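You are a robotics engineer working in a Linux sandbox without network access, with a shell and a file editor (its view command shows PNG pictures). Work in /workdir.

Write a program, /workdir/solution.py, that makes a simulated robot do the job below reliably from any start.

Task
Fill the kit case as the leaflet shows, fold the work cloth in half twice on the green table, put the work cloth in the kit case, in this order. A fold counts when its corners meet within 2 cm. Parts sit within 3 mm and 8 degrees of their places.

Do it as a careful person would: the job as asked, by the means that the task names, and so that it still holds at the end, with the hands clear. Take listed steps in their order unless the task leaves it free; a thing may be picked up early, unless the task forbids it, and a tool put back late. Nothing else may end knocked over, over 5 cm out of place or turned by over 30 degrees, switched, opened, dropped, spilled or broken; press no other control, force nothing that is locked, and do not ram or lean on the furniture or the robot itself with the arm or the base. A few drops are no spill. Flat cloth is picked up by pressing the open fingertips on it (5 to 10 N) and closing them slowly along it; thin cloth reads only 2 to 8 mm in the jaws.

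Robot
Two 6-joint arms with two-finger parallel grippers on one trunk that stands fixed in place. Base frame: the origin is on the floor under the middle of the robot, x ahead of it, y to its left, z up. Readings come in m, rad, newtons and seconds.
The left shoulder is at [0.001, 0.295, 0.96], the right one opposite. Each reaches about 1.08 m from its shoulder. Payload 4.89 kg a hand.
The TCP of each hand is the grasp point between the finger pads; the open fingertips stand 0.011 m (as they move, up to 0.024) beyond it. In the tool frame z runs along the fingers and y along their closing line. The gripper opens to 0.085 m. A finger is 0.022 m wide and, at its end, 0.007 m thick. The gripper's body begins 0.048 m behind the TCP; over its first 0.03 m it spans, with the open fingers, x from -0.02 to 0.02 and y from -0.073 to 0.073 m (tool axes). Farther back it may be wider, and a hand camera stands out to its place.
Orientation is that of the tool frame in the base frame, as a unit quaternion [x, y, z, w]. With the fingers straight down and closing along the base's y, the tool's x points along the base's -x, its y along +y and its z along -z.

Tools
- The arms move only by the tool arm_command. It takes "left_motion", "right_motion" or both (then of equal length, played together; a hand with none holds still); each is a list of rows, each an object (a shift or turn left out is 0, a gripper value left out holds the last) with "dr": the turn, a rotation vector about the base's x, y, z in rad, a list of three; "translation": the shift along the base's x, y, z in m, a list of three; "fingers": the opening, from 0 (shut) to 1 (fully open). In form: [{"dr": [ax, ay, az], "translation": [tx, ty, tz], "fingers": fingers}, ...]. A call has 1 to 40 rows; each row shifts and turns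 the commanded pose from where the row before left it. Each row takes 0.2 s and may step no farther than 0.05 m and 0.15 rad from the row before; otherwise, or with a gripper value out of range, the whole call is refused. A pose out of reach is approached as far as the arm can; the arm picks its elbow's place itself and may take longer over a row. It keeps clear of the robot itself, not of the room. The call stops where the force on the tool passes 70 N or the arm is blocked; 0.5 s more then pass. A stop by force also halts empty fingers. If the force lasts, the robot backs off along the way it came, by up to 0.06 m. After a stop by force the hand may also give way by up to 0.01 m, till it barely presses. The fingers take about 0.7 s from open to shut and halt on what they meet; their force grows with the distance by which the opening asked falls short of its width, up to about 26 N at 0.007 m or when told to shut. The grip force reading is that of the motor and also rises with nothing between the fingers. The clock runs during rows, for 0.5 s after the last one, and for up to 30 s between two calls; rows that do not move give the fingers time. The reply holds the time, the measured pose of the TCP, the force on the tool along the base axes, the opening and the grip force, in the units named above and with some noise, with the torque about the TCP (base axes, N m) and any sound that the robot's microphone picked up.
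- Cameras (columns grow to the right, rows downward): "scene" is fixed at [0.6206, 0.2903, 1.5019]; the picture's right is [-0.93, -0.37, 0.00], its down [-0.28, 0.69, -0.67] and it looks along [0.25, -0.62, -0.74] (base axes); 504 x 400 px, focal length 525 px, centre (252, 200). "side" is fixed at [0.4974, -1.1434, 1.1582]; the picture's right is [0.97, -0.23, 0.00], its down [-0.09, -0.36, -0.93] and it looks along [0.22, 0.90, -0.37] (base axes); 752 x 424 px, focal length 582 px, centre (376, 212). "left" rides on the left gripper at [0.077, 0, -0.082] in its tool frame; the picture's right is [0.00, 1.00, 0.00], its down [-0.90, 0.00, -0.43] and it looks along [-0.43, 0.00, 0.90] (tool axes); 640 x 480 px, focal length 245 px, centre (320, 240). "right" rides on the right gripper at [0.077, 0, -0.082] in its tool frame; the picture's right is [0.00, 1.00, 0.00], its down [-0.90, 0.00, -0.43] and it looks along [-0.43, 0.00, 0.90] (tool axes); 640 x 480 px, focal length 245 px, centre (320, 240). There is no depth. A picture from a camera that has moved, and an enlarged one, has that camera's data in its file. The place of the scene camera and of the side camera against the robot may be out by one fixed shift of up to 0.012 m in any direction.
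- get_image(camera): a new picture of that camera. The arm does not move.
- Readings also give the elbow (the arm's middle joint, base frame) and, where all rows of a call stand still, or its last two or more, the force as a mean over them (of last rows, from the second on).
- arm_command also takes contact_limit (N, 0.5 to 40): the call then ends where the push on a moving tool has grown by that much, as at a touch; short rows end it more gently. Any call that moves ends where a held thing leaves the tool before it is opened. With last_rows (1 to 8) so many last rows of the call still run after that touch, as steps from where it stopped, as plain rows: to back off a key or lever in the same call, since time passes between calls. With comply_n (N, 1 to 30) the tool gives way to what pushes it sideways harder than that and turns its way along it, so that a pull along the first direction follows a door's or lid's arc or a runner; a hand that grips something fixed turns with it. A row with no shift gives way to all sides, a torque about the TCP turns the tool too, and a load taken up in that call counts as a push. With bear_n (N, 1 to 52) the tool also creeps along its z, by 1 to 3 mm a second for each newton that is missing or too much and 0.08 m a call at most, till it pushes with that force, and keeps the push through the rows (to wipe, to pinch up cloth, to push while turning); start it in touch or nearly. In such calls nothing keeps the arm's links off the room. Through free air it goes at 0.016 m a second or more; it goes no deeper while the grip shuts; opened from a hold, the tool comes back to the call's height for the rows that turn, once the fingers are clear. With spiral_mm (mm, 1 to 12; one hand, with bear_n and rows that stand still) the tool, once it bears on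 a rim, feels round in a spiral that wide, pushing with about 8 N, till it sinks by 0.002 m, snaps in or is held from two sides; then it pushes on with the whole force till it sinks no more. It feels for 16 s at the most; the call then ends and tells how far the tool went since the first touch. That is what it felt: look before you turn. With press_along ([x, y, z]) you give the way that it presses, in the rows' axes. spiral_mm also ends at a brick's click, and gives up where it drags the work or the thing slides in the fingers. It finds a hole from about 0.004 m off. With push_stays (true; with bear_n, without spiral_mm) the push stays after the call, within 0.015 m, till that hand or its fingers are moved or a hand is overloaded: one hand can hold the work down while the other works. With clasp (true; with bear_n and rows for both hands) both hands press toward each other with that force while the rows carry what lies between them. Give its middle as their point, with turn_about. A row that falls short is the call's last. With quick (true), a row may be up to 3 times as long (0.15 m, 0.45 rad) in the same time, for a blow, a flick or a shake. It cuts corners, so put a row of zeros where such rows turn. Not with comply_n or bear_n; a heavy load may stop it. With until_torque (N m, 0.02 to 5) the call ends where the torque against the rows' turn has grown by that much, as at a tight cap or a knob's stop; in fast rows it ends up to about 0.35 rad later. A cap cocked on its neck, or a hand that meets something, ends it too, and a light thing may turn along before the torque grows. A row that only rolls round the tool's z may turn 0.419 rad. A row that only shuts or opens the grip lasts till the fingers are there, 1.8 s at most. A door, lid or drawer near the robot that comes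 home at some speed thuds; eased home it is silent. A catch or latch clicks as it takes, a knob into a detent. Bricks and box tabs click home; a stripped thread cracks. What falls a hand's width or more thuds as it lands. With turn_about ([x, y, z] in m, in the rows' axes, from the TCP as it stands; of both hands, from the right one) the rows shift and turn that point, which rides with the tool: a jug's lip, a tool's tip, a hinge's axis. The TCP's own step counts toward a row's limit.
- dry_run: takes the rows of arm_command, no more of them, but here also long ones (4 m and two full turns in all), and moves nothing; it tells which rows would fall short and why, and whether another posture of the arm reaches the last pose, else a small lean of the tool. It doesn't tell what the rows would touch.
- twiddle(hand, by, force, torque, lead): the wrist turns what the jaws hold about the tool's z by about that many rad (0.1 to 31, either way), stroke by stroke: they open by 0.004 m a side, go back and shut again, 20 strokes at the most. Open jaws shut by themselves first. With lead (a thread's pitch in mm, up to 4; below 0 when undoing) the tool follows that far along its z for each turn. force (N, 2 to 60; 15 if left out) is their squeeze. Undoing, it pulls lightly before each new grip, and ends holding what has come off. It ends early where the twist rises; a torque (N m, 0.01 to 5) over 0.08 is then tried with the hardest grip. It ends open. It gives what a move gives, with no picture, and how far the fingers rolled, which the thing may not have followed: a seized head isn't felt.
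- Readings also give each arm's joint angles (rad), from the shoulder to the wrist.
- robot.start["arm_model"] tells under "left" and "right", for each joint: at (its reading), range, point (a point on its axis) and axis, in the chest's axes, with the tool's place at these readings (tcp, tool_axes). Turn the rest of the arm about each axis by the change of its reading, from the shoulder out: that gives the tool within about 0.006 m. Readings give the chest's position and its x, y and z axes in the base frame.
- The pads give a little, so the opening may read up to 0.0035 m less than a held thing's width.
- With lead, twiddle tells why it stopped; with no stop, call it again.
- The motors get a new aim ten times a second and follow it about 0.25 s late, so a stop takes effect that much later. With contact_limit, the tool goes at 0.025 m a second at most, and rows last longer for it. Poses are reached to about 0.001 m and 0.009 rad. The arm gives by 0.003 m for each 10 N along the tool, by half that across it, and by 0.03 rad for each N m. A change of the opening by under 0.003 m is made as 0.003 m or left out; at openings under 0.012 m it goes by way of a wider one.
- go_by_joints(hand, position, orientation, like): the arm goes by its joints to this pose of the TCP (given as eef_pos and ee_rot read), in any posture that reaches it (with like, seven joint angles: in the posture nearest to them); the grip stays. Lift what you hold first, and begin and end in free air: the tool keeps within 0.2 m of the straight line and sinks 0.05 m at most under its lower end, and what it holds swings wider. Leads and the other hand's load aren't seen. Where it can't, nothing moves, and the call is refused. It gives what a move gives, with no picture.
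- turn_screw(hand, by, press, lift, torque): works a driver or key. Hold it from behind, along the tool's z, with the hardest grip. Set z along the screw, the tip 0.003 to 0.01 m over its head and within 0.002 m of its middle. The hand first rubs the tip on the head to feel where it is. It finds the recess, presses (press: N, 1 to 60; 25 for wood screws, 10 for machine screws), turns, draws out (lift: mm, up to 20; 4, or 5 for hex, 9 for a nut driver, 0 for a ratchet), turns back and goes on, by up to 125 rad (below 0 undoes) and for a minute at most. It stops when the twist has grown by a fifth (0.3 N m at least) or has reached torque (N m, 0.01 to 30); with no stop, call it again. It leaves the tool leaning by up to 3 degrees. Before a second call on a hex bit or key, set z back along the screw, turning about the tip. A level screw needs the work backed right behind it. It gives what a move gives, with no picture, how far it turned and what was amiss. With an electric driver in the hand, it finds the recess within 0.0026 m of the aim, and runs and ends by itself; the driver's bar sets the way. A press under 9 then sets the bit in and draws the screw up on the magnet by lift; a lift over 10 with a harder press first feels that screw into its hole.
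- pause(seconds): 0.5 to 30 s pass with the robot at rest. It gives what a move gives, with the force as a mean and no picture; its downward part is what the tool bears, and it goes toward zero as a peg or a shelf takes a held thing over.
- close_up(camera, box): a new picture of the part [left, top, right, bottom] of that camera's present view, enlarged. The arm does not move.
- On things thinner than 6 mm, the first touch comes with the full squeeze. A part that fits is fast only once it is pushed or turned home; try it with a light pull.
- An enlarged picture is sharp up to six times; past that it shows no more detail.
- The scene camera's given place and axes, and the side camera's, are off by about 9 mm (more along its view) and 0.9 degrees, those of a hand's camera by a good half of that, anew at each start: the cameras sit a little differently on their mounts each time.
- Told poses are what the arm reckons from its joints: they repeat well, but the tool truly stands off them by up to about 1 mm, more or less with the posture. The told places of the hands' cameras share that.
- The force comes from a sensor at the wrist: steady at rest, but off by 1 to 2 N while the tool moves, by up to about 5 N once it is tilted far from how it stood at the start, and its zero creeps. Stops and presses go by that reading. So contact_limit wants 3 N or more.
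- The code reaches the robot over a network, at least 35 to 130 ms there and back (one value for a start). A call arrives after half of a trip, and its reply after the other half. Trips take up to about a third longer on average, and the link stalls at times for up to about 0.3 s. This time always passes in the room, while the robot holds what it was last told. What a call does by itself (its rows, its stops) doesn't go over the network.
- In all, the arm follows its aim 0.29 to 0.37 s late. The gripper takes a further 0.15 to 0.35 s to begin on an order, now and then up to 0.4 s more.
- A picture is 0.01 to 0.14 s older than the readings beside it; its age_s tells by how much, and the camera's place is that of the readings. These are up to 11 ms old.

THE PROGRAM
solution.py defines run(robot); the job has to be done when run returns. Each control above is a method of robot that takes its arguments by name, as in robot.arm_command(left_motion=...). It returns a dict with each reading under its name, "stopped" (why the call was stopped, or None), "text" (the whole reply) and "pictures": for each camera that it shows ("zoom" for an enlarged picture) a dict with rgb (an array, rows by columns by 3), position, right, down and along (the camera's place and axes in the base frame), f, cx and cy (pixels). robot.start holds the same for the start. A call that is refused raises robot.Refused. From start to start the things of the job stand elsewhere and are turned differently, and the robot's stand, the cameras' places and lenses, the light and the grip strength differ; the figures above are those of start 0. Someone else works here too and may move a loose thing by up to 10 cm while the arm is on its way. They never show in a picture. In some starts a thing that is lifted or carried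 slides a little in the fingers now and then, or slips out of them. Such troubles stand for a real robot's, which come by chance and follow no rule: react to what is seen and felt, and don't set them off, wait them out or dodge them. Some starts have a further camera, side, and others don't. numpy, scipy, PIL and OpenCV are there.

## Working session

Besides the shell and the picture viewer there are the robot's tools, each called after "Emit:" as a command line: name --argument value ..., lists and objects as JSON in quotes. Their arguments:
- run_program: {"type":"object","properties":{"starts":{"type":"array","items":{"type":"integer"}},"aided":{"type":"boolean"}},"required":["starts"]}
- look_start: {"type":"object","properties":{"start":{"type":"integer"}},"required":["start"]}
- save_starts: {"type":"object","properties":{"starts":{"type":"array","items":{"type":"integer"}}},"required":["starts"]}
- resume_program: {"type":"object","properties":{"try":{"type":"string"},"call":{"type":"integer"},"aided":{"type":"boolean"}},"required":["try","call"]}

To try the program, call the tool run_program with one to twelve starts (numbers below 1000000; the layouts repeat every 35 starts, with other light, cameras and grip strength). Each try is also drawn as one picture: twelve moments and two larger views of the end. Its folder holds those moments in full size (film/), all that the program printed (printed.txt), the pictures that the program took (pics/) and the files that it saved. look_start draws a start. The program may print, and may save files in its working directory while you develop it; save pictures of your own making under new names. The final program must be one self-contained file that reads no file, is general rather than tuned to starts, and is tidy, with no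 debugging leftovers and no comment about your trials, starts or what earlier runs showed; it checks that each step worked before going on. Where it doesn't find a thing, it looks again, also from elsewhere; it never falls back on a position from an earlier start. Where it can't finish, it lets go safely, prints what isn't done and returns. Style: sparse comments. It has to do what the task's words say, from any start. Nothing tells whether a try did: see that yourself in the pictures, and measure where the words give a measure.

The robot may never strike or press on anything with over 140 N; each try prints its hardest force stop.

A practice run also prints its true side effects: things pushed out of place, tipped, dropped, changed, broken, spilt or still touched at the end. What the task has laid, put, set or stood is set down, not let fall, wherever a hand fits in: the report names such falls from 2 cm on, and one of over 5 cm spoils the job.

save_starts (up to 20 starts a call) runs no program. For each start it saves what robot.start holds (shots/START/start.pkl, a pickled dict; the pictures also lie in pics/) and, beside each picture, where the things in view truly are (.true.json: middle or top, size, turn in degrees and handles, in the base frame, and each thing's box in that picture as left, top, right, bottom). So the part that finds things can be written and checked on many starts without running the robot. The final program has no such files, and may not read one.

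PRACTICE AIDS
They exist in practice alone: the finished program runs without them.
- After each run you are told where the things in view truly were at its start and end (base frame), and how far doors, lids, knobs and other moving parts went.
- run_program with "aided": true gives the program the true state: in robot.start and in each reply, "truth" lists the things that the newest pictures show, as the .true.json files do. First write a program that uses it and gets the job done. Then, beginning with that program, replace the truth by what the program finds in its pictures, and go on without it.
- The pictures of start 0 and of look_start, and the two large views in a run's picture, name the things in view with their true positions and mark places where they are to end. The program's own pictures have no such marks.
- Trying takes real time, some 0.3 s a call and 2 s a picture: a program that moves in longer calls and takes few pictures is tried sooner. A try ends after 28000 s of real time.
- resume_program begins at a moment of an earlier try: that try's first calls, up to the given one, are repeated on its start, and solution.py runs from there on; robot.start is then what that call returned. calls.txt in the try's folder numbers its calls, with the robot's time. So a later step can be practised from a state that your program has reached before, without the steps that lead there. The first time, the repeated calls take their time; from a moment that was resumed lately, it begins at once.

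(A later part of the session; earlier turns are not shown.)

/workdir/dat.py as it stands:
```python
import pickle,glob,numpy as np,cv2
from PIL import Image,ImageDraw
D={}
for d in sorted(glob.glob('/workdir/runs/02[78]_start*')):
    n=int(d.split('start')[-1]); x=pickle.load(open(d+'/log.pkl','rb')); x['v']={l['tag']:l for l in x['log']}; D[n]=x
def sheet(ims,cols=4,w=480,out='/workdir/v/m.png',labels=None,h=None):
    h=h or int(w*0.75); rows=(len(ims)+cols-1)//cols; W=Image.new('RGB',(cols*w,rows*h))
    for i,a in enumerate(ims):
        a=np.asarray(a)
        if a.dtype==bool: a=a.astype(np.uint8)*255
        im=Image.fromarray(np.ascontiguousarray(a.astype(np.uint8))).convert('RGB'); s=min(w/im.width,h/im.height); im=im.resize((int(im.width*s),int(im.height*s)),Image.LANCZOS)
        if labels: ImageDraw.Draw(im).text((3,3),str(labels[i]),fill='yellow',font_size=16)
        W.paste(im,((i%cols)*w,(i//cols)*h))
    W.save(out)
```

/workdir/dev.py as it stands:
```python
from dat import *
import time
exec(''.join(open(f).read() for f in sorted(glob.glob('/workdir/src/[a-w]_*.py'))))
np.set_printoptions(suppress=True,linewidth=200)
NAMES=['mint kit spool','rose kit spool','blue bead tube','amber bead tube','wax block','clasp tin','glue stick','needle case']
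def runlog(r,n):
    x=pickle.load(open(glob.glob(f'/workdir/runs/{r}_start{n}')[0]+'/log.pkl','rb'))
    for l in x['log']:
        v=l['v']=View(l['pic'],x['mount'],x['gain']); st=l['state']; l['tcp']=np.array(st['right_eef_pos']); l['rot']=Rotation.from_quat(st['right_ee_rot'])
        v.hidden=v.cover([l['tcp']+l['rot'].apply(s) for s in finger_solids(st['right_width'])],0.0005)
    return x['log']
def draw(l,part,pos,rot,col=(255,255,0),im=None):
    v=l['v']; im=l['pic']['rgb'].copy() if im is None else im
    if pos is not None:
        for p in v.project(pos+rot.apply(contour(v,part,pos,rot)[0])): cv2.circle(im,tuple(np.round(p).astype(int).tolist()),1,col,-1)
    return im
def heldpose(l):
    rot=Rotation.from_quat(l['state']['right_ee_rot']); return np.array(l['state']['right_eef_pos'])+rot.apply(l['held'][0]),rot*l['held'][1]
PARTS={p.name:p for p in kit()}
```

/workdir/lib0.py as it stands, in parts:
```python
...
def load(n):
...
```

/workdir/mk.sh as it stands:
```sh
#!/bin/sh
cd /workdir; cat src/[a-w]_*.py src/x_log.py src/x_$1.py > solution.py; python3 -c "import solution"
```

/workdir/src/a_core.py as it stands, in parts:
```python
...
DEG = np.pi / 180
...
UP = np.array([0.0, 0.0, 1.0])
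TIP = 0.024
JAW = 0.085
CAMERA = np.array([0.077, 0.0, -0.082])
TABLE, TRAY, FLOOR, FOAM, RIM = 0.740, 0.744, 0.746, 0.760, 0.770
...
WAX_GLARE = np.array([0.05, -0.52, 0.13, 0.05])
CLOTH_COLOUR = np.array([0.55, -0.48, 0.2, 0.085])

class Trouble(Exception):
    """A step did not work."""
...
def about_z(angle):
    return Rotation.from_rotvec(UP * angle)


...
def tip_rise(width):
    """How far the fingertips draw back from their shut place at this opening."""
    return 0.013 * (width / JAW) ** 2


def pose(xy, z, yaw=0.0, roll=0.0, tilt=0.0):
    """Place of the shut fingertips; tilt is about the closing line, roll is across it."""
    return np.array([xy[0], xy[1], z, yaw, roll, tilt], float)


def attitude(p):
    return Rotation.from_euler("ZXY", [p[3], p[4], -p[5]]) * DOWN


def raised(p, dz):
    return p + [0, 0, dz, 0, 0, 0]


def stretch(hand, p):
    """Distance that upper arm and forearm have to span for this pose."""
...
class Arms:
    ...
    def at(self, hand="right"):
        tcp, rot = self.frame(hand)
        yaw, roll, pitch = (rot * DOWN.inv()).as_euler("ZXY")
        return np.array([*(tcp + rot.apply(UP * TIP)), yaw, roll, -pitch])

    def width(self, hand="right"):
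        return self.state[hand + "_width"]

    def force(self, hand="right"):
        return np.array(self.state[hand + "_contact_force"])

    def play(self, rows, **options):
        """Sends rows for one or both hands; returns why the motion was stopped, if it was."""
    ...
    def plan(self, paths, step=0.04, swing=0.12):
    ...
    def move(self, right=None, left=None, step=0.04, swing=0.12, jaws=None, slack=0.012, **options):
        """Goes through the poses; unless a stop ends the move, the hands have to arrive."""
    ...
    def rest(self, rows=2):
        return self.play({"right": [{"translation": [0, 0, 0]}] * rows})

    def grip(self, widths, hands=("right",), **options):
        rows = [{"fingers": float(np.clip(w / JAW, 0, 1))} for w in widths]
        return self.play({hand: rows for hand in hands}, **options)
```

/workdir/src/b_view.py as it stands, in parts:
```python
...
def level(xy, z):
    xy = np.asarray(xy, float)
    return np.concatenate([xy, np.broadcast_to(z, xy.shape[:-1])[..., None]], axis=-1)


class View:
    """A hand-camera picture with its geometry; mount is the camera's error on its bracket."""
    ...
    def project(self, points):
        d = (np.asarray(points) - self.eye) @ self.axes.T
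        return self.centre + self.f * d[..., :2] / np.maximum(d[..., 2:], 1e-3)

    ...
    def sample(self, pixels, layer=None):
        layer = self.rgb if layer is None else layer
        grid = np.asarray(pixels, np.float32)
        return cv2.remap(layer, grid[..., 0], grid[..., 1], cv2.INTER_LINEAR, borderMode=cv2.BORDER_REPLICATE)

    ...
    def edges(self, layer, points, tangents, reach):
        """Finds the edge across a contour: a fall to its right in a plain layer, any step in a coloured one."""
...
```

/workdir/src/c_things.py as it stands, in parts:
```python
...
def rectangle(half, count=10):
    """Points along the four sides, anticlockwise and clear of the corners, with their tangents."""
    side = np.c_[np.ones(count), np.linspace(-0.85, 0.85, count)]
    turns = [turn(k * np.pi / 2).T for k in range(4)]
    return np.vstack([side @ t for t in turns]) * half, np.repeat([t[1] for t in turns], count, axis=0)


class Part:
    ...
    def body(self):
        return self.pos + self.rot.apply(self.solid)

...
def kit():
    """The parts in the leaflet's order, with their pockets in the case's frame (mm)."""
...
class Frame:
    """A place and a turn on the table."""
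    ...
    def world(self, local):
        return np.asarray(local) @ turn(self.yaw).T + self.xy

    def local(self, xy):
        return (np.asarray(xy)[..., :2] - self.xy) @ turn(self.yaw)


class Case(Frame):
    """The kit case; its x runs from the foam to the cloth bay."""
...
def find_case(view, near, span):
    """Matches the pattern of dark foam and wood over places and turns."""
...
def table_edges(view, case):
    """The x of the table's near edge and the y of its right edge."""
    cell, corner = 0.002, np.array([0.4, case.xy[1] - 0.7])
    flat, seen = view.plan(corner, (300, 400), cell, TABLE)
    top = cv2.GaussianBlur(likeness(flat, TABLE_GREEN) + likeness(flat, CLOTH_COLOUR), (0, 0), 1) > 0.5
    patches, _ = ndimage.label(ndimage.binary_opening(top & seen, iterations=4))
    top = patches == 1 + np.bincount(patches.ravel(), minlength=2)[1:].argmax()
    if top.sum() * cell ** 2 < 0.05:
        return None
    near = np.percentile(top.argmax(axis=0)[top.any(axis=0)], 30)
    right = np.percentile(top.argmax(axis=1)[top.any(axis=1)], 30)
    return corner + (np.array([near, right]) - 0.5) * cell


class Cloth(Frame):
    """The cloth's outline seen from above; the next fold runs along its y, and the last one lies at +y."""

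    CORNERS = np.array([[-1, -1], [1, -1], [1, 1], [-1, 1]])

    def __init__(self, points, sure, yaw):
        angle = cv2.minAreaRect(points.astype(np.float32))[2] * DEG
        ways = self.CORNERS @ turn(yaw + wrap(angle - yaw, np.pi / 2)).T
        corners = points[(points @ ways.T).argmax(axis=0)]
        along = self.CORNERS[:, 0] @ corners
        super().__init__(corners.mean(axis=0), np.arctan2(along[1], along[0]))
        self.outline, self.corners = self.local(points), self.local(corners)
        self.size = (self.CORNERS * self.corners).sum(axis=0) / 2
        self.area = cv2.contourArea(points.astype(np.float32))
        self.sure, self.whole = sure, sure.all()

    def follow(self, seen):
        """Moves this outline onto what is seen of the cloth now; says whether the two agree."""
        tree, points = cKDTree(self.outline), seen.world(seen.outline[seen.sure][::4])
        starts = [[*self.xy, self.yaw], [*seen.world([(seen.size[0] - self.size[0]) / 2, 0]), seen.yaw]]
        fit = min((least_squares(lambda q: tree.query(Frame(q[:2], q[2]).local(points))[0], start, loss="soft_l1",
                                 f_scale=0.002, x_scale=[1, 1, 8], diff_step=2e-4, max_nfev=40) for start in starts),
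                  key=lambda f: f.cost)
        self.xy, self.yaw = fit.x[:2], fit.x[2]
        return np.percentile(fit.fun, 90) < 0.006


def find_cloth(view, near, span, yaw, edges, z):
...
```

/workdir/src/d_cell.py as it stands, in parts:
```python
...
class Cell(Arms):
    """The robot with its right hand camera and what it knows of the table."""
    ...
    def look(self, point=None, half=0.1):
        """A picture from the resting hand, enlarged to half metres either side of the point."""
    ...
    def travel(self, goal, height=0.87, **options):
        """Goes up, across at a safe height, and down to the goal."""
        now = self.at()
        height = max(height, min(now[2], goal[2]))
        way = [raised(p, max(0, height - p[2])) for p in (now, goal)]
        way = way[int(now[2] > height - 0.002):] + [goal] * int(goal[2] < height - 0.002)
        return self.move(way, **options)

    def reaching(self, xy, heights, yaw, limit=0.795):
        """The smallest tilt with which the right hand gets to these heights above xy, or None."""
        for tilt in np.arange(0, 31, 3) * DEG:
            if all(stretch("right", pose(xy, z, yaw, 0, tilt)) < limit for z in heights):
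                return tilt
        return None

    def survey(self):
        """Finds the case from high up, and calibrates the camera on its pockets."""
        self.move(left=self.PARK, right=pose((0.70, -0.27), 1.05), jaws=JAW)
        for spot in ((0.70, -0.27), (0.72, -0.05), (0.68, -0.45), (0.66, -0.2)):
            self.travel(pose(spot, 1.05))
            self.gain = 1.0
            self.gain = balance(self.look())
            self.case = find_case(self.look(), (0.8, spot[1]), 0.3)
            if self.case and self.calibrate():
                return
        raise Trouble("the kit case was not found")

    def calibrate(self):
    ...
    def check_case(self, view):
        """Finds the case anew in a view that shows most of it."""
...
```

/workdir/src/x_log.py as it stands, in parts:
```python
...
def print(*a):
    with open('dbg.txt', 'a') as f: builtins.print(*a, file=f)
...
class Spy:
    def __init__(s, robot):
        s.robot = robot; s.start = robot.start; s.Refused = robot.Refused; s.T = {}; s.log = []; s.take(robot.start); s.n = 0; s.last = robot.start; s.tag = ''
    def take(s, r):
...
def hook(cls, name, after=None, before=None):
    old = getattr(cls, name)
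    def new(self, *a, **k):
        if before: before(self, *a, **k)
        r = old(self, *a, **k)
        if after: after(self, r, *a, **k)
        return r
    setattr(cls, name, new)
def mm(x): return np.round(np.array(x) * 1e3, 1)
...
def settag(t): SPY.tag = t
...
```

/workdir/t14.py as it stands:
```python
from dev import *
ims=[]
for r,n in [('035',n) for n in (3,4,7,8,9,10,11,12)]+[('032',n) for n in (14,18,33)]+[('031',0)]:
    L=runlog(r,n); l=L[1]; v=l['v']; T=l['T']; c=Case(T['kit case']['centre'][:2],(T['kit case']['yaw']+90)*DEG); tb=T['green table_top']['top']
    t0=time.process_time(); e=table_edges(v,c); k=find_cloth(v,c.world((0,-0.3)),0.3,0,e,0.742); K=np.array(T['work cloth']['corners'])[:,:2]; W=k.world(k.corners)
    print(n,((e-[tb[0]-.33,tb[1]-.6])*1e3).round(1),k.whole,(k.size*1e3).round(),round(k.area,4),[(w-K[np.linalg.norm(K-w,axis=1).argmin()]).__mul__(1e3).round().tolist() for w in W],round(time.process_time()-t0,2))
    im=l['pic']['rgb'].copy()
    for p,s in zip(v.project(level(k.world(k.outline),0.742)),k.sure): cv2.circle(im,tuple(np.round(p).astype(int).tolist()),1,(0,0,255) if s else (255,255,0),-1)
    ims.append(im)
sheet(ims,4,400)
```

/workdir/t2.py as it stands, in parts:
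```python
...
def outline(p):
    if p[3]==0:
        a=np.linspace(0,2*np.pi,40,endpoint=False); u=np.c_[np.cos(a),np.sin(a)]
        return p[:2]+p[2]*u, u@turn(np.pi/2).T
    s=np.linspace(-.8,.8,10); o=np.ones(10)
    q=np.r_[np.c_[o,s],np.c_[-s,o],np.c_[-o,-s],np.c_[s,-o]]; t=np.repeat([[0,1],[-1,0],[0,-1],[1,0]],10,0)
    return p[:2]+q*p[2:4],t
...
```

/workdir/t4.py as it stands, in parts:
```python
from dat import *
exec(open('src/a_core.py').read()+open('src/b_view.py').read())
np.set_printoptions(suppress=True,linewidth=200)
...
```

View /workdir/v/m.png

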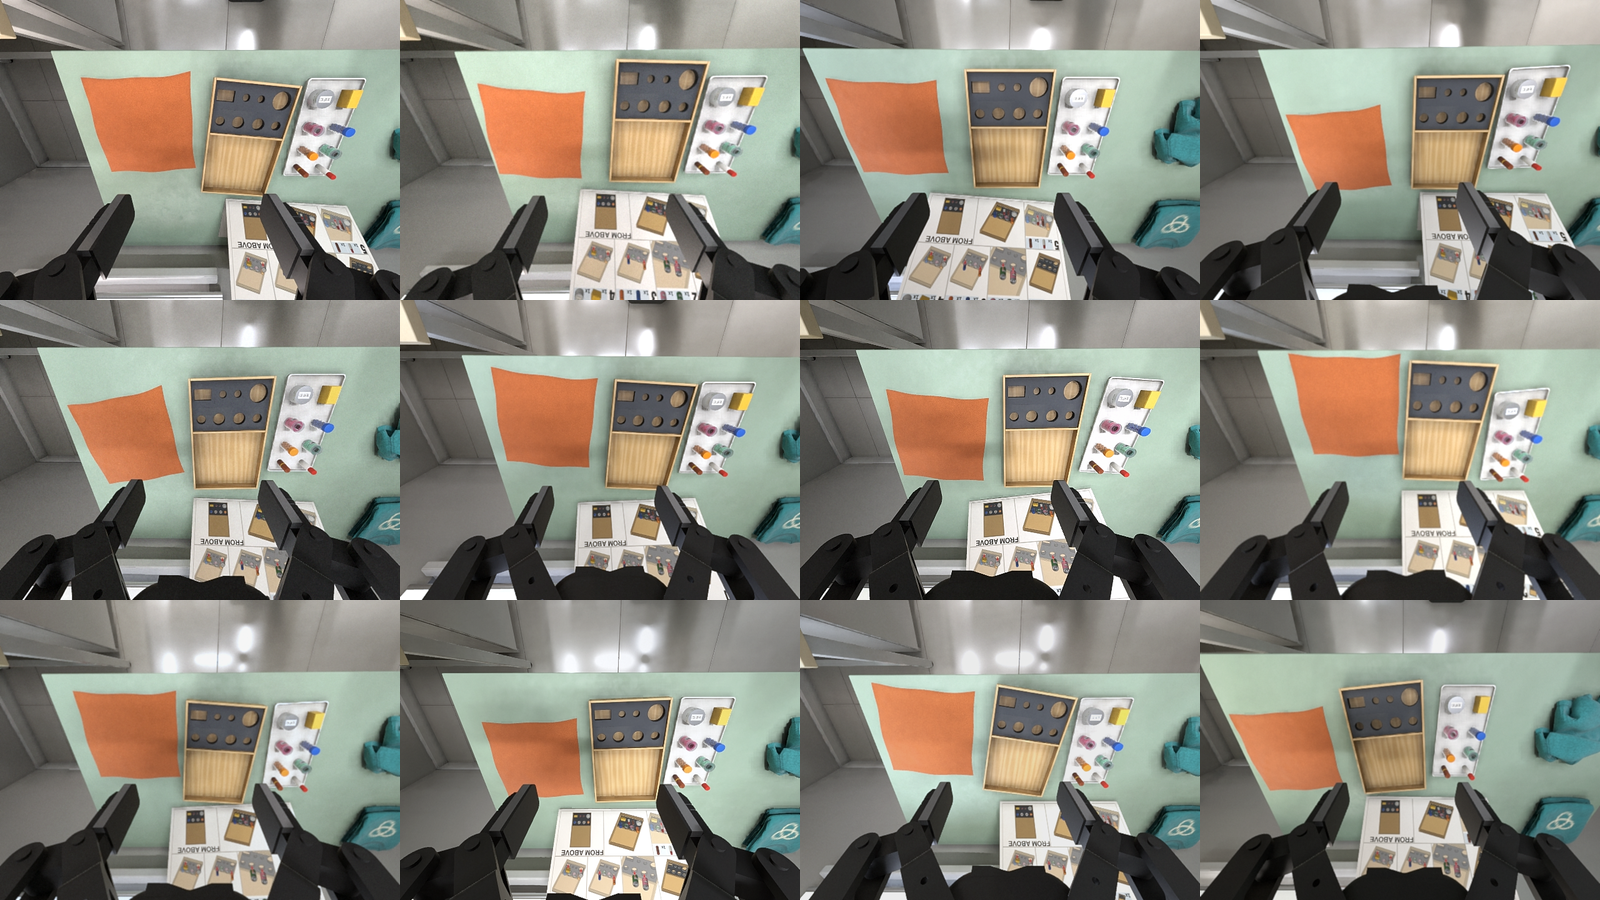

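```bash
cd /workdir && python3 - <<'E'
s=open('src/c_things.py').read()
a=s.index("    patches, _ = ndimage.label(ndimage.binary_opening(top & seen"); b=s.index("class Cloth(")
s=s[:a]+'''    top = ndimage.binary_opening(top & seen, iterations=3)
    if top.sum() * cell ** 2 < 0.05:
        return None
    first = [np.percentile(top.argmax(axis=k)[top.any(axis=k)], 25) for k in (0, 1)]
    return corner + np.array(first) * cell + 0.002


'''+s[b:]
open('src/c_things.py','w').write(s)
s=open('src/a_core.py').read()
s=s.replace("[0.55, -0.48, 0.2, 0.085]","[0.52, -0.43, 0.18, 0.085]")
open('src/a_core.py','w').write(s)
s=open('src/d_cell.py').read()
s=s.replace('''            self.case = find_case(self.look(), (0.8, spot[1]), 0.3)
            if self.case and self.calibrate():
                return
''','''            view = self.look()
            self.case = find_case(view, (0.8, spot[1]), 0.3)
            if self.case and self.calibrate():
                return
''').replace('''            view = self.look()
            self.case = find_case(view, (0.8''','''            self.case = find_case(self.look(), (0.8''')
s+='''
    def overlook(self, xy, half, height=0.36):
        """Brings the camera to this height over the table, with xy amid the part of its view that the hand leaves."""
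        for tilt in np.arange(0, 41, 4) * DEG:
            goal = pose(xy, TABLE + height, 0, 0, tilt)
            goal[:3] += attitude(goal).apply(UP * TIP - CAMERA) - [height * np.tan(tilt + 10 * DEG), 0, 0]
            if stretch("right", goal) < 0.79:
                break
        self.travel(goal)
        return self.look(level(xy, TABLE), half)
'''
open('src/d_cell.py','w').write(s)
E
cat > src/f_fold.py <<'E'


def hand_gap(p, width, obstacles):
    """Least distance from the gripper, taken as a solid, to the points."""
    d = attitude(p).inv().apply(obstacles - p[:3])
    back = [0, 0.01, 0.037, 0.072, 0.094]
    thick = np.interp(-d[:, 2], back, [0.011, 0.011, 0.016, 0.022, 0.038])
    wide = np.interp(-d[:, 2], back, [width / 2 + 0.007, width / 2 + 0.014, width / 2 + 0.022, 0.075, 0.075])
    return np.min(np.max([np.abs(d[:, 0]) - thick, np.abs(d[:, 1]) - wide, d[:, 2]], axis=0))


class Fold:
    """One fold: where each hand pinches the cloth's midline (from the left edge), how wide and how hard."""

    def __init__(self, width, spots, right_lean, opening, force):
        self.width, self.spots, self.right_lean, self.opening, self.force = width, spots, right_lean, opening, force


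class Folder:
    """Folds the cloth with both hands and draws it into the bay."""

    FIRST = Fold(0.26, (0.028, 0.232), 0.0, 0.030, 7)
    SECOND = Fold(0.13, (0.025, 0.110), -10 * DEG, 0.056, 9)
    LIFT = [(-0.01, 0.14, 35), (0, 0.13, 40)]
    LAY = [(-0.01, 0.105, 40), (-0.06, 0.08, 45), (-0.11, 0.045, 50), (-0.14, 0.022, 50)]
    LEAVE = [(-0.17, 0.04, 45), (-0.18, 0.10, 30), (-0.17, 0.15, 20)]

    def __init__(self, cell):
        self.cell = cell
        self.cloth, self.edges = None, None

    def run(self):
        self.survey()
        self.fold(self.FIRST)
        self.fold(self.SECOND)
        self.stow()

    def survey(self):
        cell = self.cell
        for aside, height in ((-0.2, 0.42), (-0.3, 0.44), (-0.1, 0.4)):
            view = cell.overlook(cell.case.world((-0.02, aside)), 0.6, height)
            self.edges = table_edges(view, cell.case)
            if self.edges is not None and cell.check_case(view):
                self.cloth = find_cloth(view, cell.case.world((0, -0.3)), 0.4, 0.0, self.edges, TABLE + 0.002)
                if self.cloth:
                    return
        raise Trouble("the cloth was not found")

    def see(self, z=TABLE + 0.002):
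        """The cloth as it shows from above, in a frame turned about as it is thought to be."""
        xy = self.cloth.xy
        for half, height in ((0.27, 0.36), (0.4, 0.42), (0.55, 0.44)):
            view = self.cell.overlook(np.maximum(xy, self.edges + 0.1), half, height)
            seen = find_cloth(view, xy, half, self.cloth.yaw, self.edges, z)
            if seen:
                xy = seen.xy
                if np.all(seen.world(seen.outline[~seen.sure]).__sub__(self.edges).min(axis=1) < 0.006):
                    return seen
        if seen:
            return seen
        raise Trouble("the cloth was lost from sight")

    def side(self, near, far):
        """The y of the case's right side where it comes closest, between these x."""
        rim = self.cell.case.world(rectangle(Case.HALF / 0.995, 60)[0])
        return rim[(rim[:, 0] > near - 0.03) & (rim[:, 0] < max(far, rim[:, 0].min()) + 0.03), 1].min()

    def shove(self, way, spot=(0, 0)):
        """Presses the open fingers on that spot of the cloth and slides it through the given frames."""
        cell, frames = self.cell, [self.cloth, *way]
        tilts = [cell.reaching(f.world(spot), (TABLE, TABLE + 0.06), f.yaw) for f in frames]
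        if None in tilts:
            raise Trouble("the cloth is out of reach")
        path = [pose(f.world(spot), TABLE + 0.011 * np.sin(max(tilts)) - tip_rise(JAW), f.yaw, 0, max(tilts)) for f in frames]
        cell.travel(raised(path[0], 0.02), jaws=JAW)
        self.touch(right=path[0])
        rows = cell.plan({"right": [raised(p, cell.at()[2] - p[2]) for p in path[1:]]}, 0.015, 0.08)["right"]
        cell.play({"right": [{"translation": [0, 0, 0]}] * 2 + rows}, bear_n=4, press_along=[0, 0, -1])
        cell.move(raised(cell.at(), 0.06))
        self.cloth.xy, self.cloth.yaw = way[-1].xy, way[-1].yaw

    def touch(self, **hand):
        (name, goal), = hand.items()
        if not self.cell.move(**{name: raised(goal, -0.012)}, contact_limit=3.5):
            raise Trouble("the table was not felt under the cloth")

    def lay_out(self):
        """Brings the cloth wholly on the table, turned square, and takes its outline."""
        for _ in range(4):
            self.cloth = self.see()
            if self.cloth.whole and abs(self.cloth.yaw) < 45 * DEG:
                return
            side = self.side(self.edges[0], self.edges[0] + 0.3)
            middle = np.array([self.edges[0] + 0.155, side - 0.155])
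            self.shove([Frame(middle, self.cloth.yaw), Frame(middle, 0.0)])
        raise Trouble("the cloth could not be laid out")

    def hands(self, fold, lean, frame, left_edge, x, z, roll):
        """Poses of both hands on a line across the cloth, each with its lower fingertip corner on its spot."""
        return {hand: pose(frame.world((x, left_edge - spot - 0.011 * np.cos(t) * np.sign(t))),
                           TABLE + z + 0.011 * abs(np.sin(t)), frame.yaw + np.pi / 2, -roll * DEG, -t)
                for hand, spot, t in zip(("left", "right"), fold.spots, (lean, fold.right_lean))}

    def stance(self, fold):
        """Where to fold: the left hand has to reach over the case, for which the cloth may hang over the edge."""
        case, options = self.cell.case, []
        obstacles = np.vstack([level(case.world(rectangle(Case.HALF, 60)[0]), RIM)] +
                              [part.pos + part.rot.apply(part.solid) for part in self.cell.parts])
        for hang in np.arange(0, 0.081, 0.02):
            side, far = self.side(self.edges[0], self.edges[0] + 0.265 - hang), 0.055 + 0.4 * hang
            for gap in (0.015, 0.025, 0.035, 0.05):
                frame = Frame((self.edges[0] + 0.135 - hang, side - gap - fold.width / 2), 0.0)
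                for lean in np.arange(25, 51, 5) * DEG:
                    way = [(-far, 0, 0), (-far, 0.05, 0), *self.LIFT, *self.LAY]
                    poses = [self.hands(fold, lean, frame, fold.width / 2, far + x, z, roll)["left"] for x, z, roll in way]
                    excess = max(stretch("left", p) for p in poses) - 0.805
                    room = min(hand_gap(p, fold.opening, obstacles) for p in poses[:2] + poses[-2:])
                    over = self.edges[1] + 0.02 - frame.world((0, fold.width / 2 - fold.spots[1]))[1]
                    cost = hang / 0.08 + (lean / DEG - 25) / 20 + gap + 200 * sum(max(0, v) for v in (excess, 0.008 - room, over))
                    options.append((cost, frame, lean, far))
        return min(options, key=lambda o: o[0])[1:]

    def fold(self, fold):
        cell = self.cell
        self.lay_out()
        frame, lean, far = self.stance(fold)
        for _ in range(4):
            off = frame.local(self.cloth.xy)
            if np.abs(off).max() < 0.006 and abs(self.cloth.yaw) < 3 * DEG:
                break
            self.shove([frame], (max(-0.025, self.edges[0] + 0.035 - min(frame.xy[0], self.cloth.xy[0])), 0))
            if not self.cloth.follow(self.see()):
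                self.lay_out()
        cloth = self.cloth

        def line(x, z, roll):
            return self.hands(fold, lean, cloth, cloth.size[1] / 2, x, z, roll)

        def along(points, **options):
            stations = [line(far + x, z, roll) for x, z, roll in points]
            return cell.move(**{hand: [s[hand] for s in stations] for hand in stations[0]}, **options)

        down = line(0, 0, 0)
        cell.move(left=[pose((0.45, 0.0), 1.0, 0, 0, -lean / 2), down["left"] + [-0.05, 0.05, 0.2, -0.5, 0, 0]],
                  right=[down["right"] + [0, -0.05, 0.17, -0.7, 0, 0], down["right"] + [0, -0.03, 0.12, 0, 0, 0]],
                  jaws=fold.opening)
        along([(-far, 0.08, 0), (-far, 0.012, 0)])
        for hand in down:
            self.touch(**{hand: raised(down[hand], -tip_rise(fold.opening))})
        self.pinch(("left", "right"), fold.opening, fold.force)
        along([(-far, 0.06, 10), *self.LIFT], step=0.02)
        along(self.LAY, step=0.012)
        upper = attitude(cell.at()).apply([0, -0.003, 0]).tolist()
        rows = [{"fingers": 0.1 * k, "translation": upper} for k in (1, 2, 3, 4)] + [{"fingers": 0.4}] * 2
        cell.play({"left": rows, "right": rows})
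        along(self.LEAVE, step=0.015)
        cell.move(left=[pose((0.5, -0.1), 1.0, 1.0, 0, -lean / 2), Cell.PARK],
                  right=[pose(cell.at()[:2], 0.92, 0.9), pose(cell.at()[:2] + [0.05, 0], 0.98)], jaws=JAW)
        cloth.xy, cloth.yaw = cloth.world((far - 0.075, 0)), cloth.yaw + np.pi / 2

    def pinch(self, hands, opening, force):
        widths = [opening] * 2 + list(np.linspace(opening, 0, 9)) + [0] * 4
        self.cell.grip(widths, hands, bear_n=force, press_along=[0, 0, -1])

    def stow(self):
        cell, opening = self.cell, 0.055
        self.cloth = self.see()
        beside = Frame(cell.case.world(Case.BAY + [0, -0.21]), cell.case.yaw)
        self.shove([Frame((self.cloth.xy[0] + 0.03, beside.xy[1]), self.cloth.yaw), beside])
        self.cloth = cloth = self.see()
        spot = cloth.world((0, cloth.size[1] / 2 - 0.014 - opening / 2))
        tilt = cell.reaching(cell.case.world(Case.BAY + [0, 0.03]), (TABLE, 0.85), cell.case.yaw) or 0.0
        down = pose(spot, TABLE + 0.011 * np.sin(tilt), cloth.yaw, 0, tilt)
        cell.travel(raised(down, 0.016), jaws=opening)
        self.touch(right=raised(down, -tip_rise(opening)))
        self.pinch(("right",), opening, 9)
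        start = cell.case.local(spot)[1]
        way = [pose(cell.case.world(Case.BAY + [0, y]), down[2] + z, cell.case.yaw, 0, tilt)
               for y, z in ((start + 0.015, 0.035), (-0.139, 0.059), (-0.08, 0.059), (-0.04, 0.047), (0, 0.035), (0.024, 0.023))]
        cell.move(way, step=0.012)
        self.touch(right=raised(way[-1], -0.02))
        cell.grip([0] + list(np.linspace(0, opening, 9)) + [opening] * 2, bear_n=4, press_along=[0, 0, -1])
        cell.move([raised(way[-1], 0.04), raised(way[-1], 0.1)], step=0.015)
        cell.overlook(cell.case.world(Case.BAY), 0.2, 0.3)
E
cat > src/x_cloth.py <<'E'
def run(robot):
    global SPY
    SPY = Spy(robot); cell = Cell(SPY); SPY.cell = cell
    try:
        cell.survey()
        for p in cell.parts: p.seated = True; p.pos = level(cell.case.world(p.pocket), FLOOR)
        Folder(cell).run()
    except Trouble as e:
        print('TROUBLE', e); builtins.print('TROUBLE', e)
    finally:
        cl('end'); pickle.dump(dict(log=SPY.log, mount=cell.mount, gain=cell.gain), open('log.pkl', 'wb'))
E
cat >> src/x_log.py <<'E'
def cl(tag, f=None):
    t = SPY.T.get('work cloth')
    if not t: return
    C = np.array(t.get('own_corners', t['corners'])); d = np.linalg.norm(C[:, None] - C, axis=2); iu = np.triu_indices(4, 1); ds = np.sort(d[iu])
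    if f is not None: C = np.c_[f.local(C), C[:, 2] - TABLE]
    else: C = C - np.r_[C.mean(0)[:2], TABLE]
    print('  ', tag, 'pairs', np.round(ds * 1e3).astype(int).tolist(), np.round(C * 1e3).astype(int).tolist())
def sawn(s, r, *a, **k):
    print('   see [%d]' % SPY.n, r.xy.round(3), round(r.yaw / DEG, 1), 'size', mm(r.size), 'area', round(r.area * 1e4), r.whole, 'pred', mm(r.xy - s.cloth.xy), round((r.yaw - s.cloth.yaw) / DEG, 1)); cl('truth', r)
hook(Folder, 'see', sawn)
hook(Cloth, 'follow', lambda s, r, seen: (print('   follow', r, s.xy.round(3), round(s.yaw / DEG, 1)), cl('truth', s)))
hook(Folder, 'stance', lambda s, r, f: print('   stance', r[0].xy.round(3), round(r[1] / DEG), round(r[2], 3), 'edges', s.edges.round(3)))
hook(Folder, 'pinch', lambda s, r, h, *a: print('   pinch [%d]' % SPY.n, r, [(mm(s.cell.width(x)).item(), s.cell.force(x)[2].round(1).item(), mm(s.cell.at(x)[2] - TABLE).item()) for x in h]))
hook(Folder, 'fold', None, lambda s, f: (print('fold', f.width, '[%d]' % SPY.n), settag('fold')))
hook(Folder, 'stow', None, lambda s: (print('stow', '[%d]' % SPY.n), settag('stow')))
E
./mk.sh cloth; python3 t14.py 2>&1 | cut -c1-120
cat > t16.py <<'E'
from dev import *
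import json
for n in range(35):
    T={}
    for f in glob.glob(f'shots/{n}/pics/*.true.json')+glob.glob(f'shots/{n}/*.true.json'):
        x=json.load(open(f)); x=x['things'] if isinstance(x,dict) else x
        T.update({t['name']+('_top' if 'top' in t else ''):t for t in x})
    k=T['kit case']; c=Case(k['centre'][:2],(k['yaw']+90)*DEG); tb=T['green table_top']
    class C: pass
    cell=C(); cell.case=c; cell.parts=kit()
    for p in cell.parts: p.pos=level(c.world(p.pocket),FLOOR); p.rot=about_z(c.yaw)
    f=Folder(cell); f.edges=np.array([tb['top'][0]-0.33,tb['top'][1]-0.6]); t0=time.process_time(); out=[]
    obstacles = np.vstack([level(c.world(rectangle(Case.HALF, 60)[0]), RIM)] + [part.pos + part.rot.apply(part.solid) for part in cell.parts])
    for fo in (f.FIRST,f.SECOND):
        fr,lean,far=f.stance(fo); way=[(-far,0,0),(-far,.05,0),*f.LIFT,*f.LAY]; ps=[f.hands(fo,lean,fr,fo.width/2,far+x,z,r)['left'] for x,z,r in way]
        out.append('hang %2.0f gap %2.0f lean %2.0f st %.3f room %2.0f'%((f.edges[0]+.135-fr.xy[0])*1e3,(f.side(f.edges[0],fr.xy[0]+.13)-fr.xy[1]-fo.width/2)*1e3,lean/DEG,max(stretch('left',p) for p in ps),1e3*min(hand_gap(p,fo.opening,obstacles) for p in ps)))
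    if n in (0,1,2,3,5,6,7,14,16,17,19,20,29,30,31,33,34): print(n,' | '.join(out),round(time.process_time()-t0,1))
E
python3 t16.py
```

```text
3 [-2. -2.] True [257. 256.] 0.0657 [[3.0, 2.0], [-2.0, 2.0], [-2.0, -3.0], [3.0, -2.0]] 0.07
4 [-2.  0.] True [256. 253.] 0.065 [[4.0, 3.0], [-3.0, 4.0], [-3.0, -3.0], [3.0, -3.0]] 0.05
7 [ 0. -2.] True [256. 253.] 0.0647 [[4.0, 5.0], [-5.0, 6.0], [-2.0, -3.0], [4.0, -1.0]] 0.05
8 [ 0. -1.] False [249. 254.] 0.0618 [[4.0, 3.0], [-15.0, 3.0], [-3.0, -3.0], [4.0, -2.0]] 0.05
9 [ 0. -1.] False [256. 255.] 0.0643 [[5.0, 3.0], [-4.0, 4.0], [-3.0, -1.0], [3.0, -2.0]] 0.05
10 [-2. -1.] True [257. 255.] 0.0655 [[3.0, 1.0], [-2.0, 4.0], [-4.0, -2.0], [1.0, -3.0]] 0.06
11 [-2. -1.] False [257. 254.] 0.0652 [[1.0, 3.0], [-6.0, 4.0], [-3.0, -3.0], [1.0, -2.0]] 0.05
12 [-2. -1.] True [256. 253.] 0.0649 [[3.0, 2.0], [-5.0, 5.0], [-4.0, -4.0], [2.0, -3.0]] 0.05
14 [-6. -2.] True [254. 254.] 0.0646 [[-1.0, 4.0], [-11.0, 4.0], [-7.0, -3.0], [1.0, -1.0]] 0.05
18 [-2.  2.] False [242. 255.] 0.06 [[3.0, 4.0], [-32.0, 5.0], [-5.0, 0.0], [2.0, -1.0]] 0.05
33 [-2.  0.] True [256. 253.] 0.0646 [[3.0, 4.0], [-4.0, 8.0], [-4.0, -1.0], [2.0, -1.0]] 0.05
0 [-4. -4.] False [244. 254.] 0.0643 [[0.0, 2.0], [-8.0, 3.0], [-28.0, -7.0], [1.0, -1.0]] 0.05
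0 hang 80 gap 15 lean 40 st 0.817 room  7 | hang 80 gap 15 lean 40 st 0.815 room  5 0.2
1 hang 80 gap 15 lean 30 st 0.804 room  6 | hang 80 gap 35 lean 35 st 0.805 room  8 0.2
2 hang  0 gap 15 lean 25 st 0.796 room 15 | hang  0 gap 15 lean 25 st 0.794 room 13 0.2
3 hang  0 gap 15 lean 25 st 0.789 room 18 | hang  0 gap 15 lean 25 st 0.787 room 17 0.2
5 hang 20 gap 15 lean 30 st 0.801 room  9 | hang 40 gap 15 lean 25 st 0.798 room 17 0.2
6 hang 40 gap 15 lean 25 st 0.804 room 20 | hang 20 gap 15 lean 30 st 0.804 room  9 0.2
7 hang 80 gap 15 lean 25 st 0.797 room 11 | hang 80 gap 15 lean 25 st 0.795 room  9 0.2
14 hang 80 gap 15 lean 30 st 0.793 room 13 | hang 80 gap 15 lean 25 st 0.805 room 15 0.2
16 hang 80 gap 15 lean 25 st 0.798 room 13 | hang 80 gap 15 lean 25 st 0.796 room 12 0.2
17 hang 40 gap 15 lean 25 st 0.800 room 12 | hang 40 gap 15 lean 25 st 0.798 room 10 0.2
19 hang 80 gap 15 lean 40 st 0.806 room -13 | hang 80 gap 15 lean 35 st 0.814 room -6 0.2
20 hang 80 gap 25 lean 30 st 0.807 room  8 | hang 80 gap 25 lean 30 st 0.805 room  6 0.2
29 hang 80 gap 15 lean 40 st 0.807 room -13 | hang 80 gap 15 lean 40 st 0.805 room -13 0.2
30 hang 80 gap 25 lean 30 st 0.806 room  9 | hang 80 gap 25 lean 30 st 0.803 room  8 0.2
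31 hang 80 gap 15 lean 25 st 0.795 room 16 | hang 60 gap 15 lean 25 st 0.805 room  9 0.2
33 hang 80 gap 15 lean 30 st 0.794 room 10 | hang 80 gap 15 lean 30 st 0.792 room  8 0.2
34 hang 80 gap 15 lean 40 st 0.810 room -13 | hang 80 gap 15 lean 40 st 0.808 room -13 0.2
```

```bash
cd /workdir && cat > t17.py <<'E'
from dev import *
import json
def mk(n):
    T={}
    for f in glob.glob(f'shots/{n}/pics/*.true.json')+glob.glob(f'shots/{n}/*.true.json'):
        x=json.load(open(f)); x=x['things'] if isinstance(x,dict) else x
        T.update({t['name']+('_top' if 'top' in t else ''):t for t in x})
    k=T['kit case']; c=Case(k['centre'][:2],(k['yaw']+90)*DEG); tb=T['green table_top']
    class C: pass
    cell=C(); cell.case=c; cell.parts=kit()
    for p in cell.parts: p.pos=level(c.world(p.pocket),FLOOR); p.rot=about_z(c.yaw)
    f=Folder(cell); f.edges=np.array([tb['top'][0]-0.33,tb['top'][1]-0.6]); return f
if __name__=='__main__':
  for n in (19,34,0):
    f=mk(n); c=f.cell.case; fo=f.FIRST
    obs=[level(c.world(rectangle(Case.HALF, 60)[0]), RIM)]+[p.body() for p in (f.cell.parts[2],f.cell.parts[4])]
    for hang in (0.08,0.1):
      for lean in (30,35,40,45):
        far=0.085+hang-0.08; fr=Frame((f.edges[0]+.135-hang,f.side(f.edges[0],f.edges[0]+.19)-0.015-0.13),0)
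        way=[(-far,0,0),(-far,.06,10),*f.LIFT,*f.LAY]; ps=[f.hands(fo,lean*DEG,fr,fo.width/2,far+x,z,r)['left'] for x,z,r in way]
        print(n,hang,lean,np.round([stretch('left',p) for p in ps],3),[round(1e3*hand_gap(ps[0],fo.opening,o)) for o in obs])
E
python3 t17.py
```

```text
19 0.08 30 [0.83  0.811 0.818 0.819 0.813 0.784 0.764 0.754] [20, 5, 28]
19 0.08 35 [0.817 0.798 0.809 0.81  0.804 0.776 0.756 0.746] [15, -4, 22]
19 0.08 40 [0.806 0.788 0.802 0.804 0.798 0.77  0.75  0.74 ] [10, -13, 15]
19 0.08 45 [0.798 0.78  0.797 0.799 0.794 0.766 0.746 0.736] [5, -21, 8]
19 0.1 30 [0.818 0.799 0.818 0.819 0.813 0.784 0.764 0.754] [20, 5, 28]
19 0.1 35 [0.805 0.787 0.809 0.81  0.804 0.776 0.756 0.746] [16, -2, 22]
19 0.1 40 [0.794 0.776 0.802 0.804 0.798 0.77  0.75  0.74 ] [11, -4, 15]
19 0.1 45 [0.786 0.768 0.797 0.799 0.794 0.766 0.746 0.736] [6, -4, 8]
34 0.08 30 [0.833 0.812 0.819 0.819 0.813 0.781 0.757 0.745] [21, 5, 30]
34 0.08 35 [0.82  0.8   0.811 0.812 0.806 0.774 0.75  0.738] [16, -4, 23]
34 0.08 40 [0.81  0.79  0.805 0.806 0.8   0.769 0.745 0.733] [11, -12, 16]
34 0.08 45 [0.802 0.783 0.8   0.803 0.798 0.766 0.742 0.73 ] [6, -19, 8]
34 0.1 30 [0.82  0.799 0.819 0.819 0.813 0.781 0.757 0.745] [22, 6, 30]
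34 0.1 35 [0.807 0.787 0.811 0.812 0.806 0.774 0.75  0.738] [17, 1, 23]
34 0.1 40 [0.797 0.777 0.805 0.806 0.8   0.769 0.745 0.733] [12, 0, 16]
34 0.1 45 [0.789 0.77  0.8   0.803 0.798 0.766 0.742 0.73 ] [7, 0, 8]
0 0.08 30 [0.841 0.822 0.83  0.83  0.824 0.796 0.776 0.766] [16, 24, 22]
0 0.08 35 [0.828 0.81  0.82  0.821 0.816 0.788 0.768 0.758] [11, 24, 16]
0 0.08 40 [0.817 0.799 0.813 0.815 0.809 0.782 0.762 0.752] [7, 24, 10]
0 0.08 45 [0.809 0.791 0.808 0.81  0.805 0.778 0.758 0.748] [2, 24, 4]
0 0.1 30 [0.829 0.811 0.83  0.83  0.824 0.796 0.776 0.766] [16, 44, 22]
0 0.1 35 [0.816 0.798 0.82  0.821 0.816 0.788 0.768 0.758] [11, 44, 16]
0 0.1 40 [0.805 0.788 0.813 0.815 0.809 0.782 0.762 0.752] [7, 44, 10]
0 0.1 45 [0.797 0.779 0.808 0.81  0.805 0.778 0.758 0.748] [5, 44, 4]
```

```bash
cd /workdir && cat > src/x_shape.py <<'E'
def run(robot):
    global SPY
    SPY = Spy(robot); cell = Cell(SPY); SPY.cell = cell
    cam = robot.start['pictures']['side']; v = View(cam, np.zeros(6))
    for yaw, w in ((0, 0.03), (90, 0.03), (90, 0.056)):
        cell.move(pose((0.5, -0.5), 0.93, yaw * DEG), jaws=w); cell.rest(4)
        p = v.project(np.array([0.5, -0.5, 1.01])); SPY.close_up(camera='side', box=[int(p[0] - 170), int(p[1] - 96), int(p[0] + 170), int(p[1] + 96)])
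    pickle.dump(dict(log=SPY.log, mount=cell.mount, gain=cell.gain), open('log.pkl', 'wb'))
E
./mk.sh shape
```

```text
(no output)
```

Emit:
run_program --starts '[0]' --aided true

```text
start 0: the program crashed; ended at 3 s after 3 calls; force stops 0; side effects: none; picture: runs/036_start0/film.png
truly, at the start (base frame, m): kit case middle [0.79, -0.303, 0.755], turned -85.0 degrees; amber bead tube middle [0.814, -0.135, 0.772], turned -90.0 degrees; rose kit spool middle [0.75, -0.135, 0.766], turned -90.0 degrees; mint kit spool middle [0.815, -0.069, 0.766], turned -90.0 degrees; blue bead tube middle [0.751, -0.069, 0.772], turned -90.0 degrees; clasp tin middle [0.678, -0.133, 0.759], turned -90.0 degrees; needle case middle [0.872, -0.135, 0.77], turned -90.0 degrees; glue stick middle [0.873, -0.069, 0.775], turned -90.0 degrees; wax block middle [0.679, -0.066, 0.76], turned 0.0 degrees; work cloth middle [0.831, -0.6, 0.741], its own corners [[0.685, -0.477, 0.741], [0.706, -0.736, 0.741], [0.968, -0.719, 0.741], [0.947, -0.46, 0.741]], 100% lying open; green table top [0.9, -0.145, 0.74], turned -90.0 degrees; kit case top [0.854, -0.297, 0.746], turned -85.0 degrees; teal t-shirt middle [0.757, 0.217, 0.762], its own corners (two of the hem, then the upper outer ends) [[0.706, 0.21, 0.745], [0.725, 0.219, 0.742], [0.795, 0.16, 0.741], [0.673, 0.295, 0.741]], the middle of its top edge [0.805, 0.261, 0.742], 23% lying open; goods tray middle [0.769, -0.102, 0.746], turned -90.0 degrees
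truly, at the end (base frame, m): kit case middle [0.79, -0.303, 0.755], turned -85.0 degrees; amber bead tube middle [0.814, -0.135, 0.772], turned -90.0 degrees; rose kit spool middle [0.75, -0.135, 0.766], turned -90.0 degrees; mint kit spool middle [0.815, -0.069, 0.766], turned -90.0 degrees; blue bead tube middle [0.751, -0.069, 0.772], turned -90.0 degrees; clasp tin middle [0.678, -0.133, 0.759], turned -90.0 degrees; needle case middle [0.872, -0.135, 0.77], turned -90.0 degrees; glue stick middle [0.873, -0.069, 0.775], turned -90.0 degrees; wax block middle [0.679, -0.066, 0.76], turned 0.0 degrees; work cloth middle [0.831, -0.6, 0.741], its own corners [[0.685, -0.477, 0.741], [0.706, -0.736, 0.741], [0.968, -0.719, 0.741], [0.947, -0.46, 0.741]], 100% lying open; green table top [0.9, -0.145, 0.74], turned -90.0 degrees; kit case top [0.854, -0.297, 0.746], turned -85.0 degrees; calculator middle [0.45, -0.88, 0.81], turned 174.0 degrees; teal t-shirt middle [0.757, 0.217, 0.762], its own corners (two of the hem, then the upper outer ends) [[0.706, 0.21, 0.745], [0.725, 0.219, 0.742], [0.795, 0.16, 0.741], [0.673, 0.295, 0.741]], the middle of its top edge [0.805, 0.261, 0.742], 23% lying open; goods tray middle [0.769, -0.102, 0.746], turned -90.0 degrees
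Traceback (most recent call last):
  File "solution.py", line 1211, in run
    p = v.project(np.array([0.5, -0.5, 1.01])); SPY.close_up(camera='side', box=[int(p[0] - 170), int(p[1] - 96), int(p[0] + 170), int(p[1] + 96)])
                                                ~~~~~~~~~~~~^^^^^^^^^^^^^^^^^^^^^^^^^^^^^^^^^^^^^^^^^^^^^^^^^^^^^^^^^^^^^^^^^^^^^^^^^^^^^^^^^^^^^^^
  File "solution.py", line 1155, in call
    s.log.append(dict(n=s.n, tag=s.tag, pic=list(r['pictures'].values())[0], T=dict(s.T), state={k: v for k, v in s.last.items() if k.startswith(('right_', 'left_'))}, held=getattr(SPY, 'filler', None) and SPY.filler.held, case=SPY.cell.case and (SPY.cell.case.xy, SPY.cell.case.yaw)))
                                                                                                                                                                                                              ^^^^^^^^^^^^^^^
AttributeError: 'function' object has no attribute 'held'
```

```bash
cd /workdir && cat > t18.py <<'E'
from dev import *
L=pickle.load(open('runs/036_start0/log.pkl','rb'))['log']; ims=[]
for l in L:
    v=View(l['pic'],np.zeros(6)); h,z=np.meshgrid(np.arange(-.1,.1,.00033),np.arange(.19,-.02,-.00033))
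    P=np.stack([0.5+h,-0.5+0*h,0.93+z],-1); im=v.sample(v.project(P)); im=(255*(im/255)**0.5).astype(np.uint8)
    for k in range(-10,11): x=int((k*.01+.1)/.00033); cv2.line(im,(x,0),(x,im.shape[0]),(255,255,0) if k%5==0 else (0,160,255),1) if k%1==0 else 0
    for k in range(0,19,2): y=int((.19-k*.01)/.00033); cv2.line(im,(0,y),(im.shape[1],y),(255,255,0) if k%10==0 else (0,160,255),1)
    ims.append(im)
sheet(ims,3,606,h=636)
E
python3 t18.py
```

```text
Traceback (most recent call last):
  File "/workdir/t18.py", line 2, in <module>
    L=pickle.load(open('runs/036_start0/log.pkl','rb'))['log']; ims=[]
                  ~~~~^^^^^^^^^^^^^^^^^^^^^^^^^^^^^^^^
FileNotFoundError: [Errno 2] No such file or directory: 'runs/036_start0/log.pkl'
```

View /workdir/v/m.png

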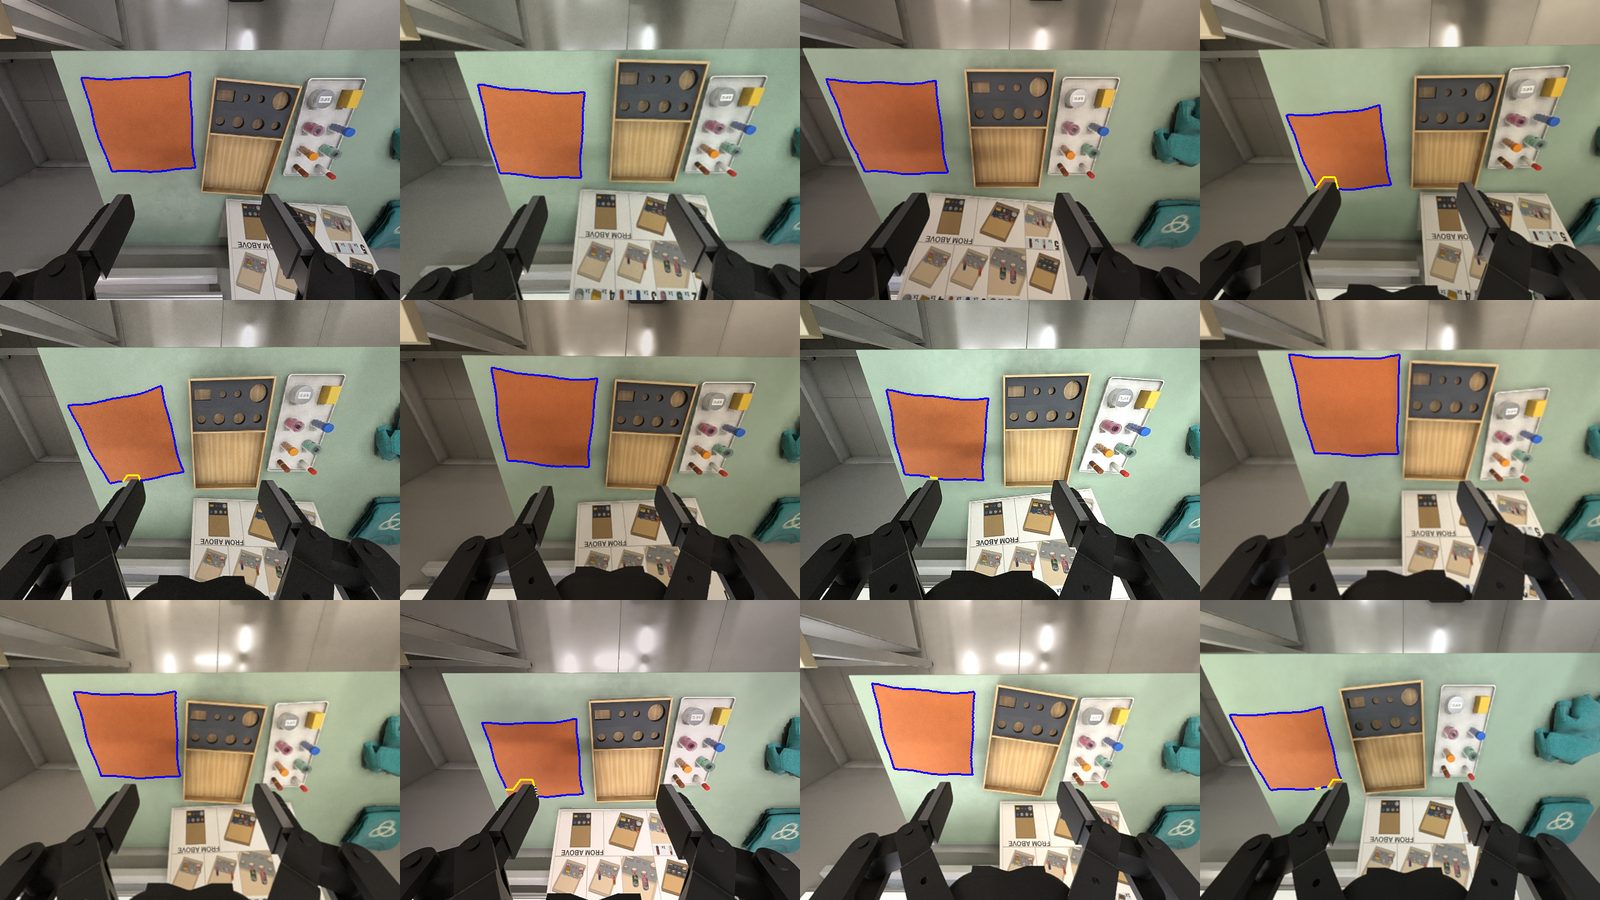

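```bash
cd /workdir && sed -i "s/s.tag = ''$/s.tag = ''; s.filler = None/" src/x_log.py && grep -c "s.filler = None" src/x_log.py; ./mk.sh shape
```

```text
1
```

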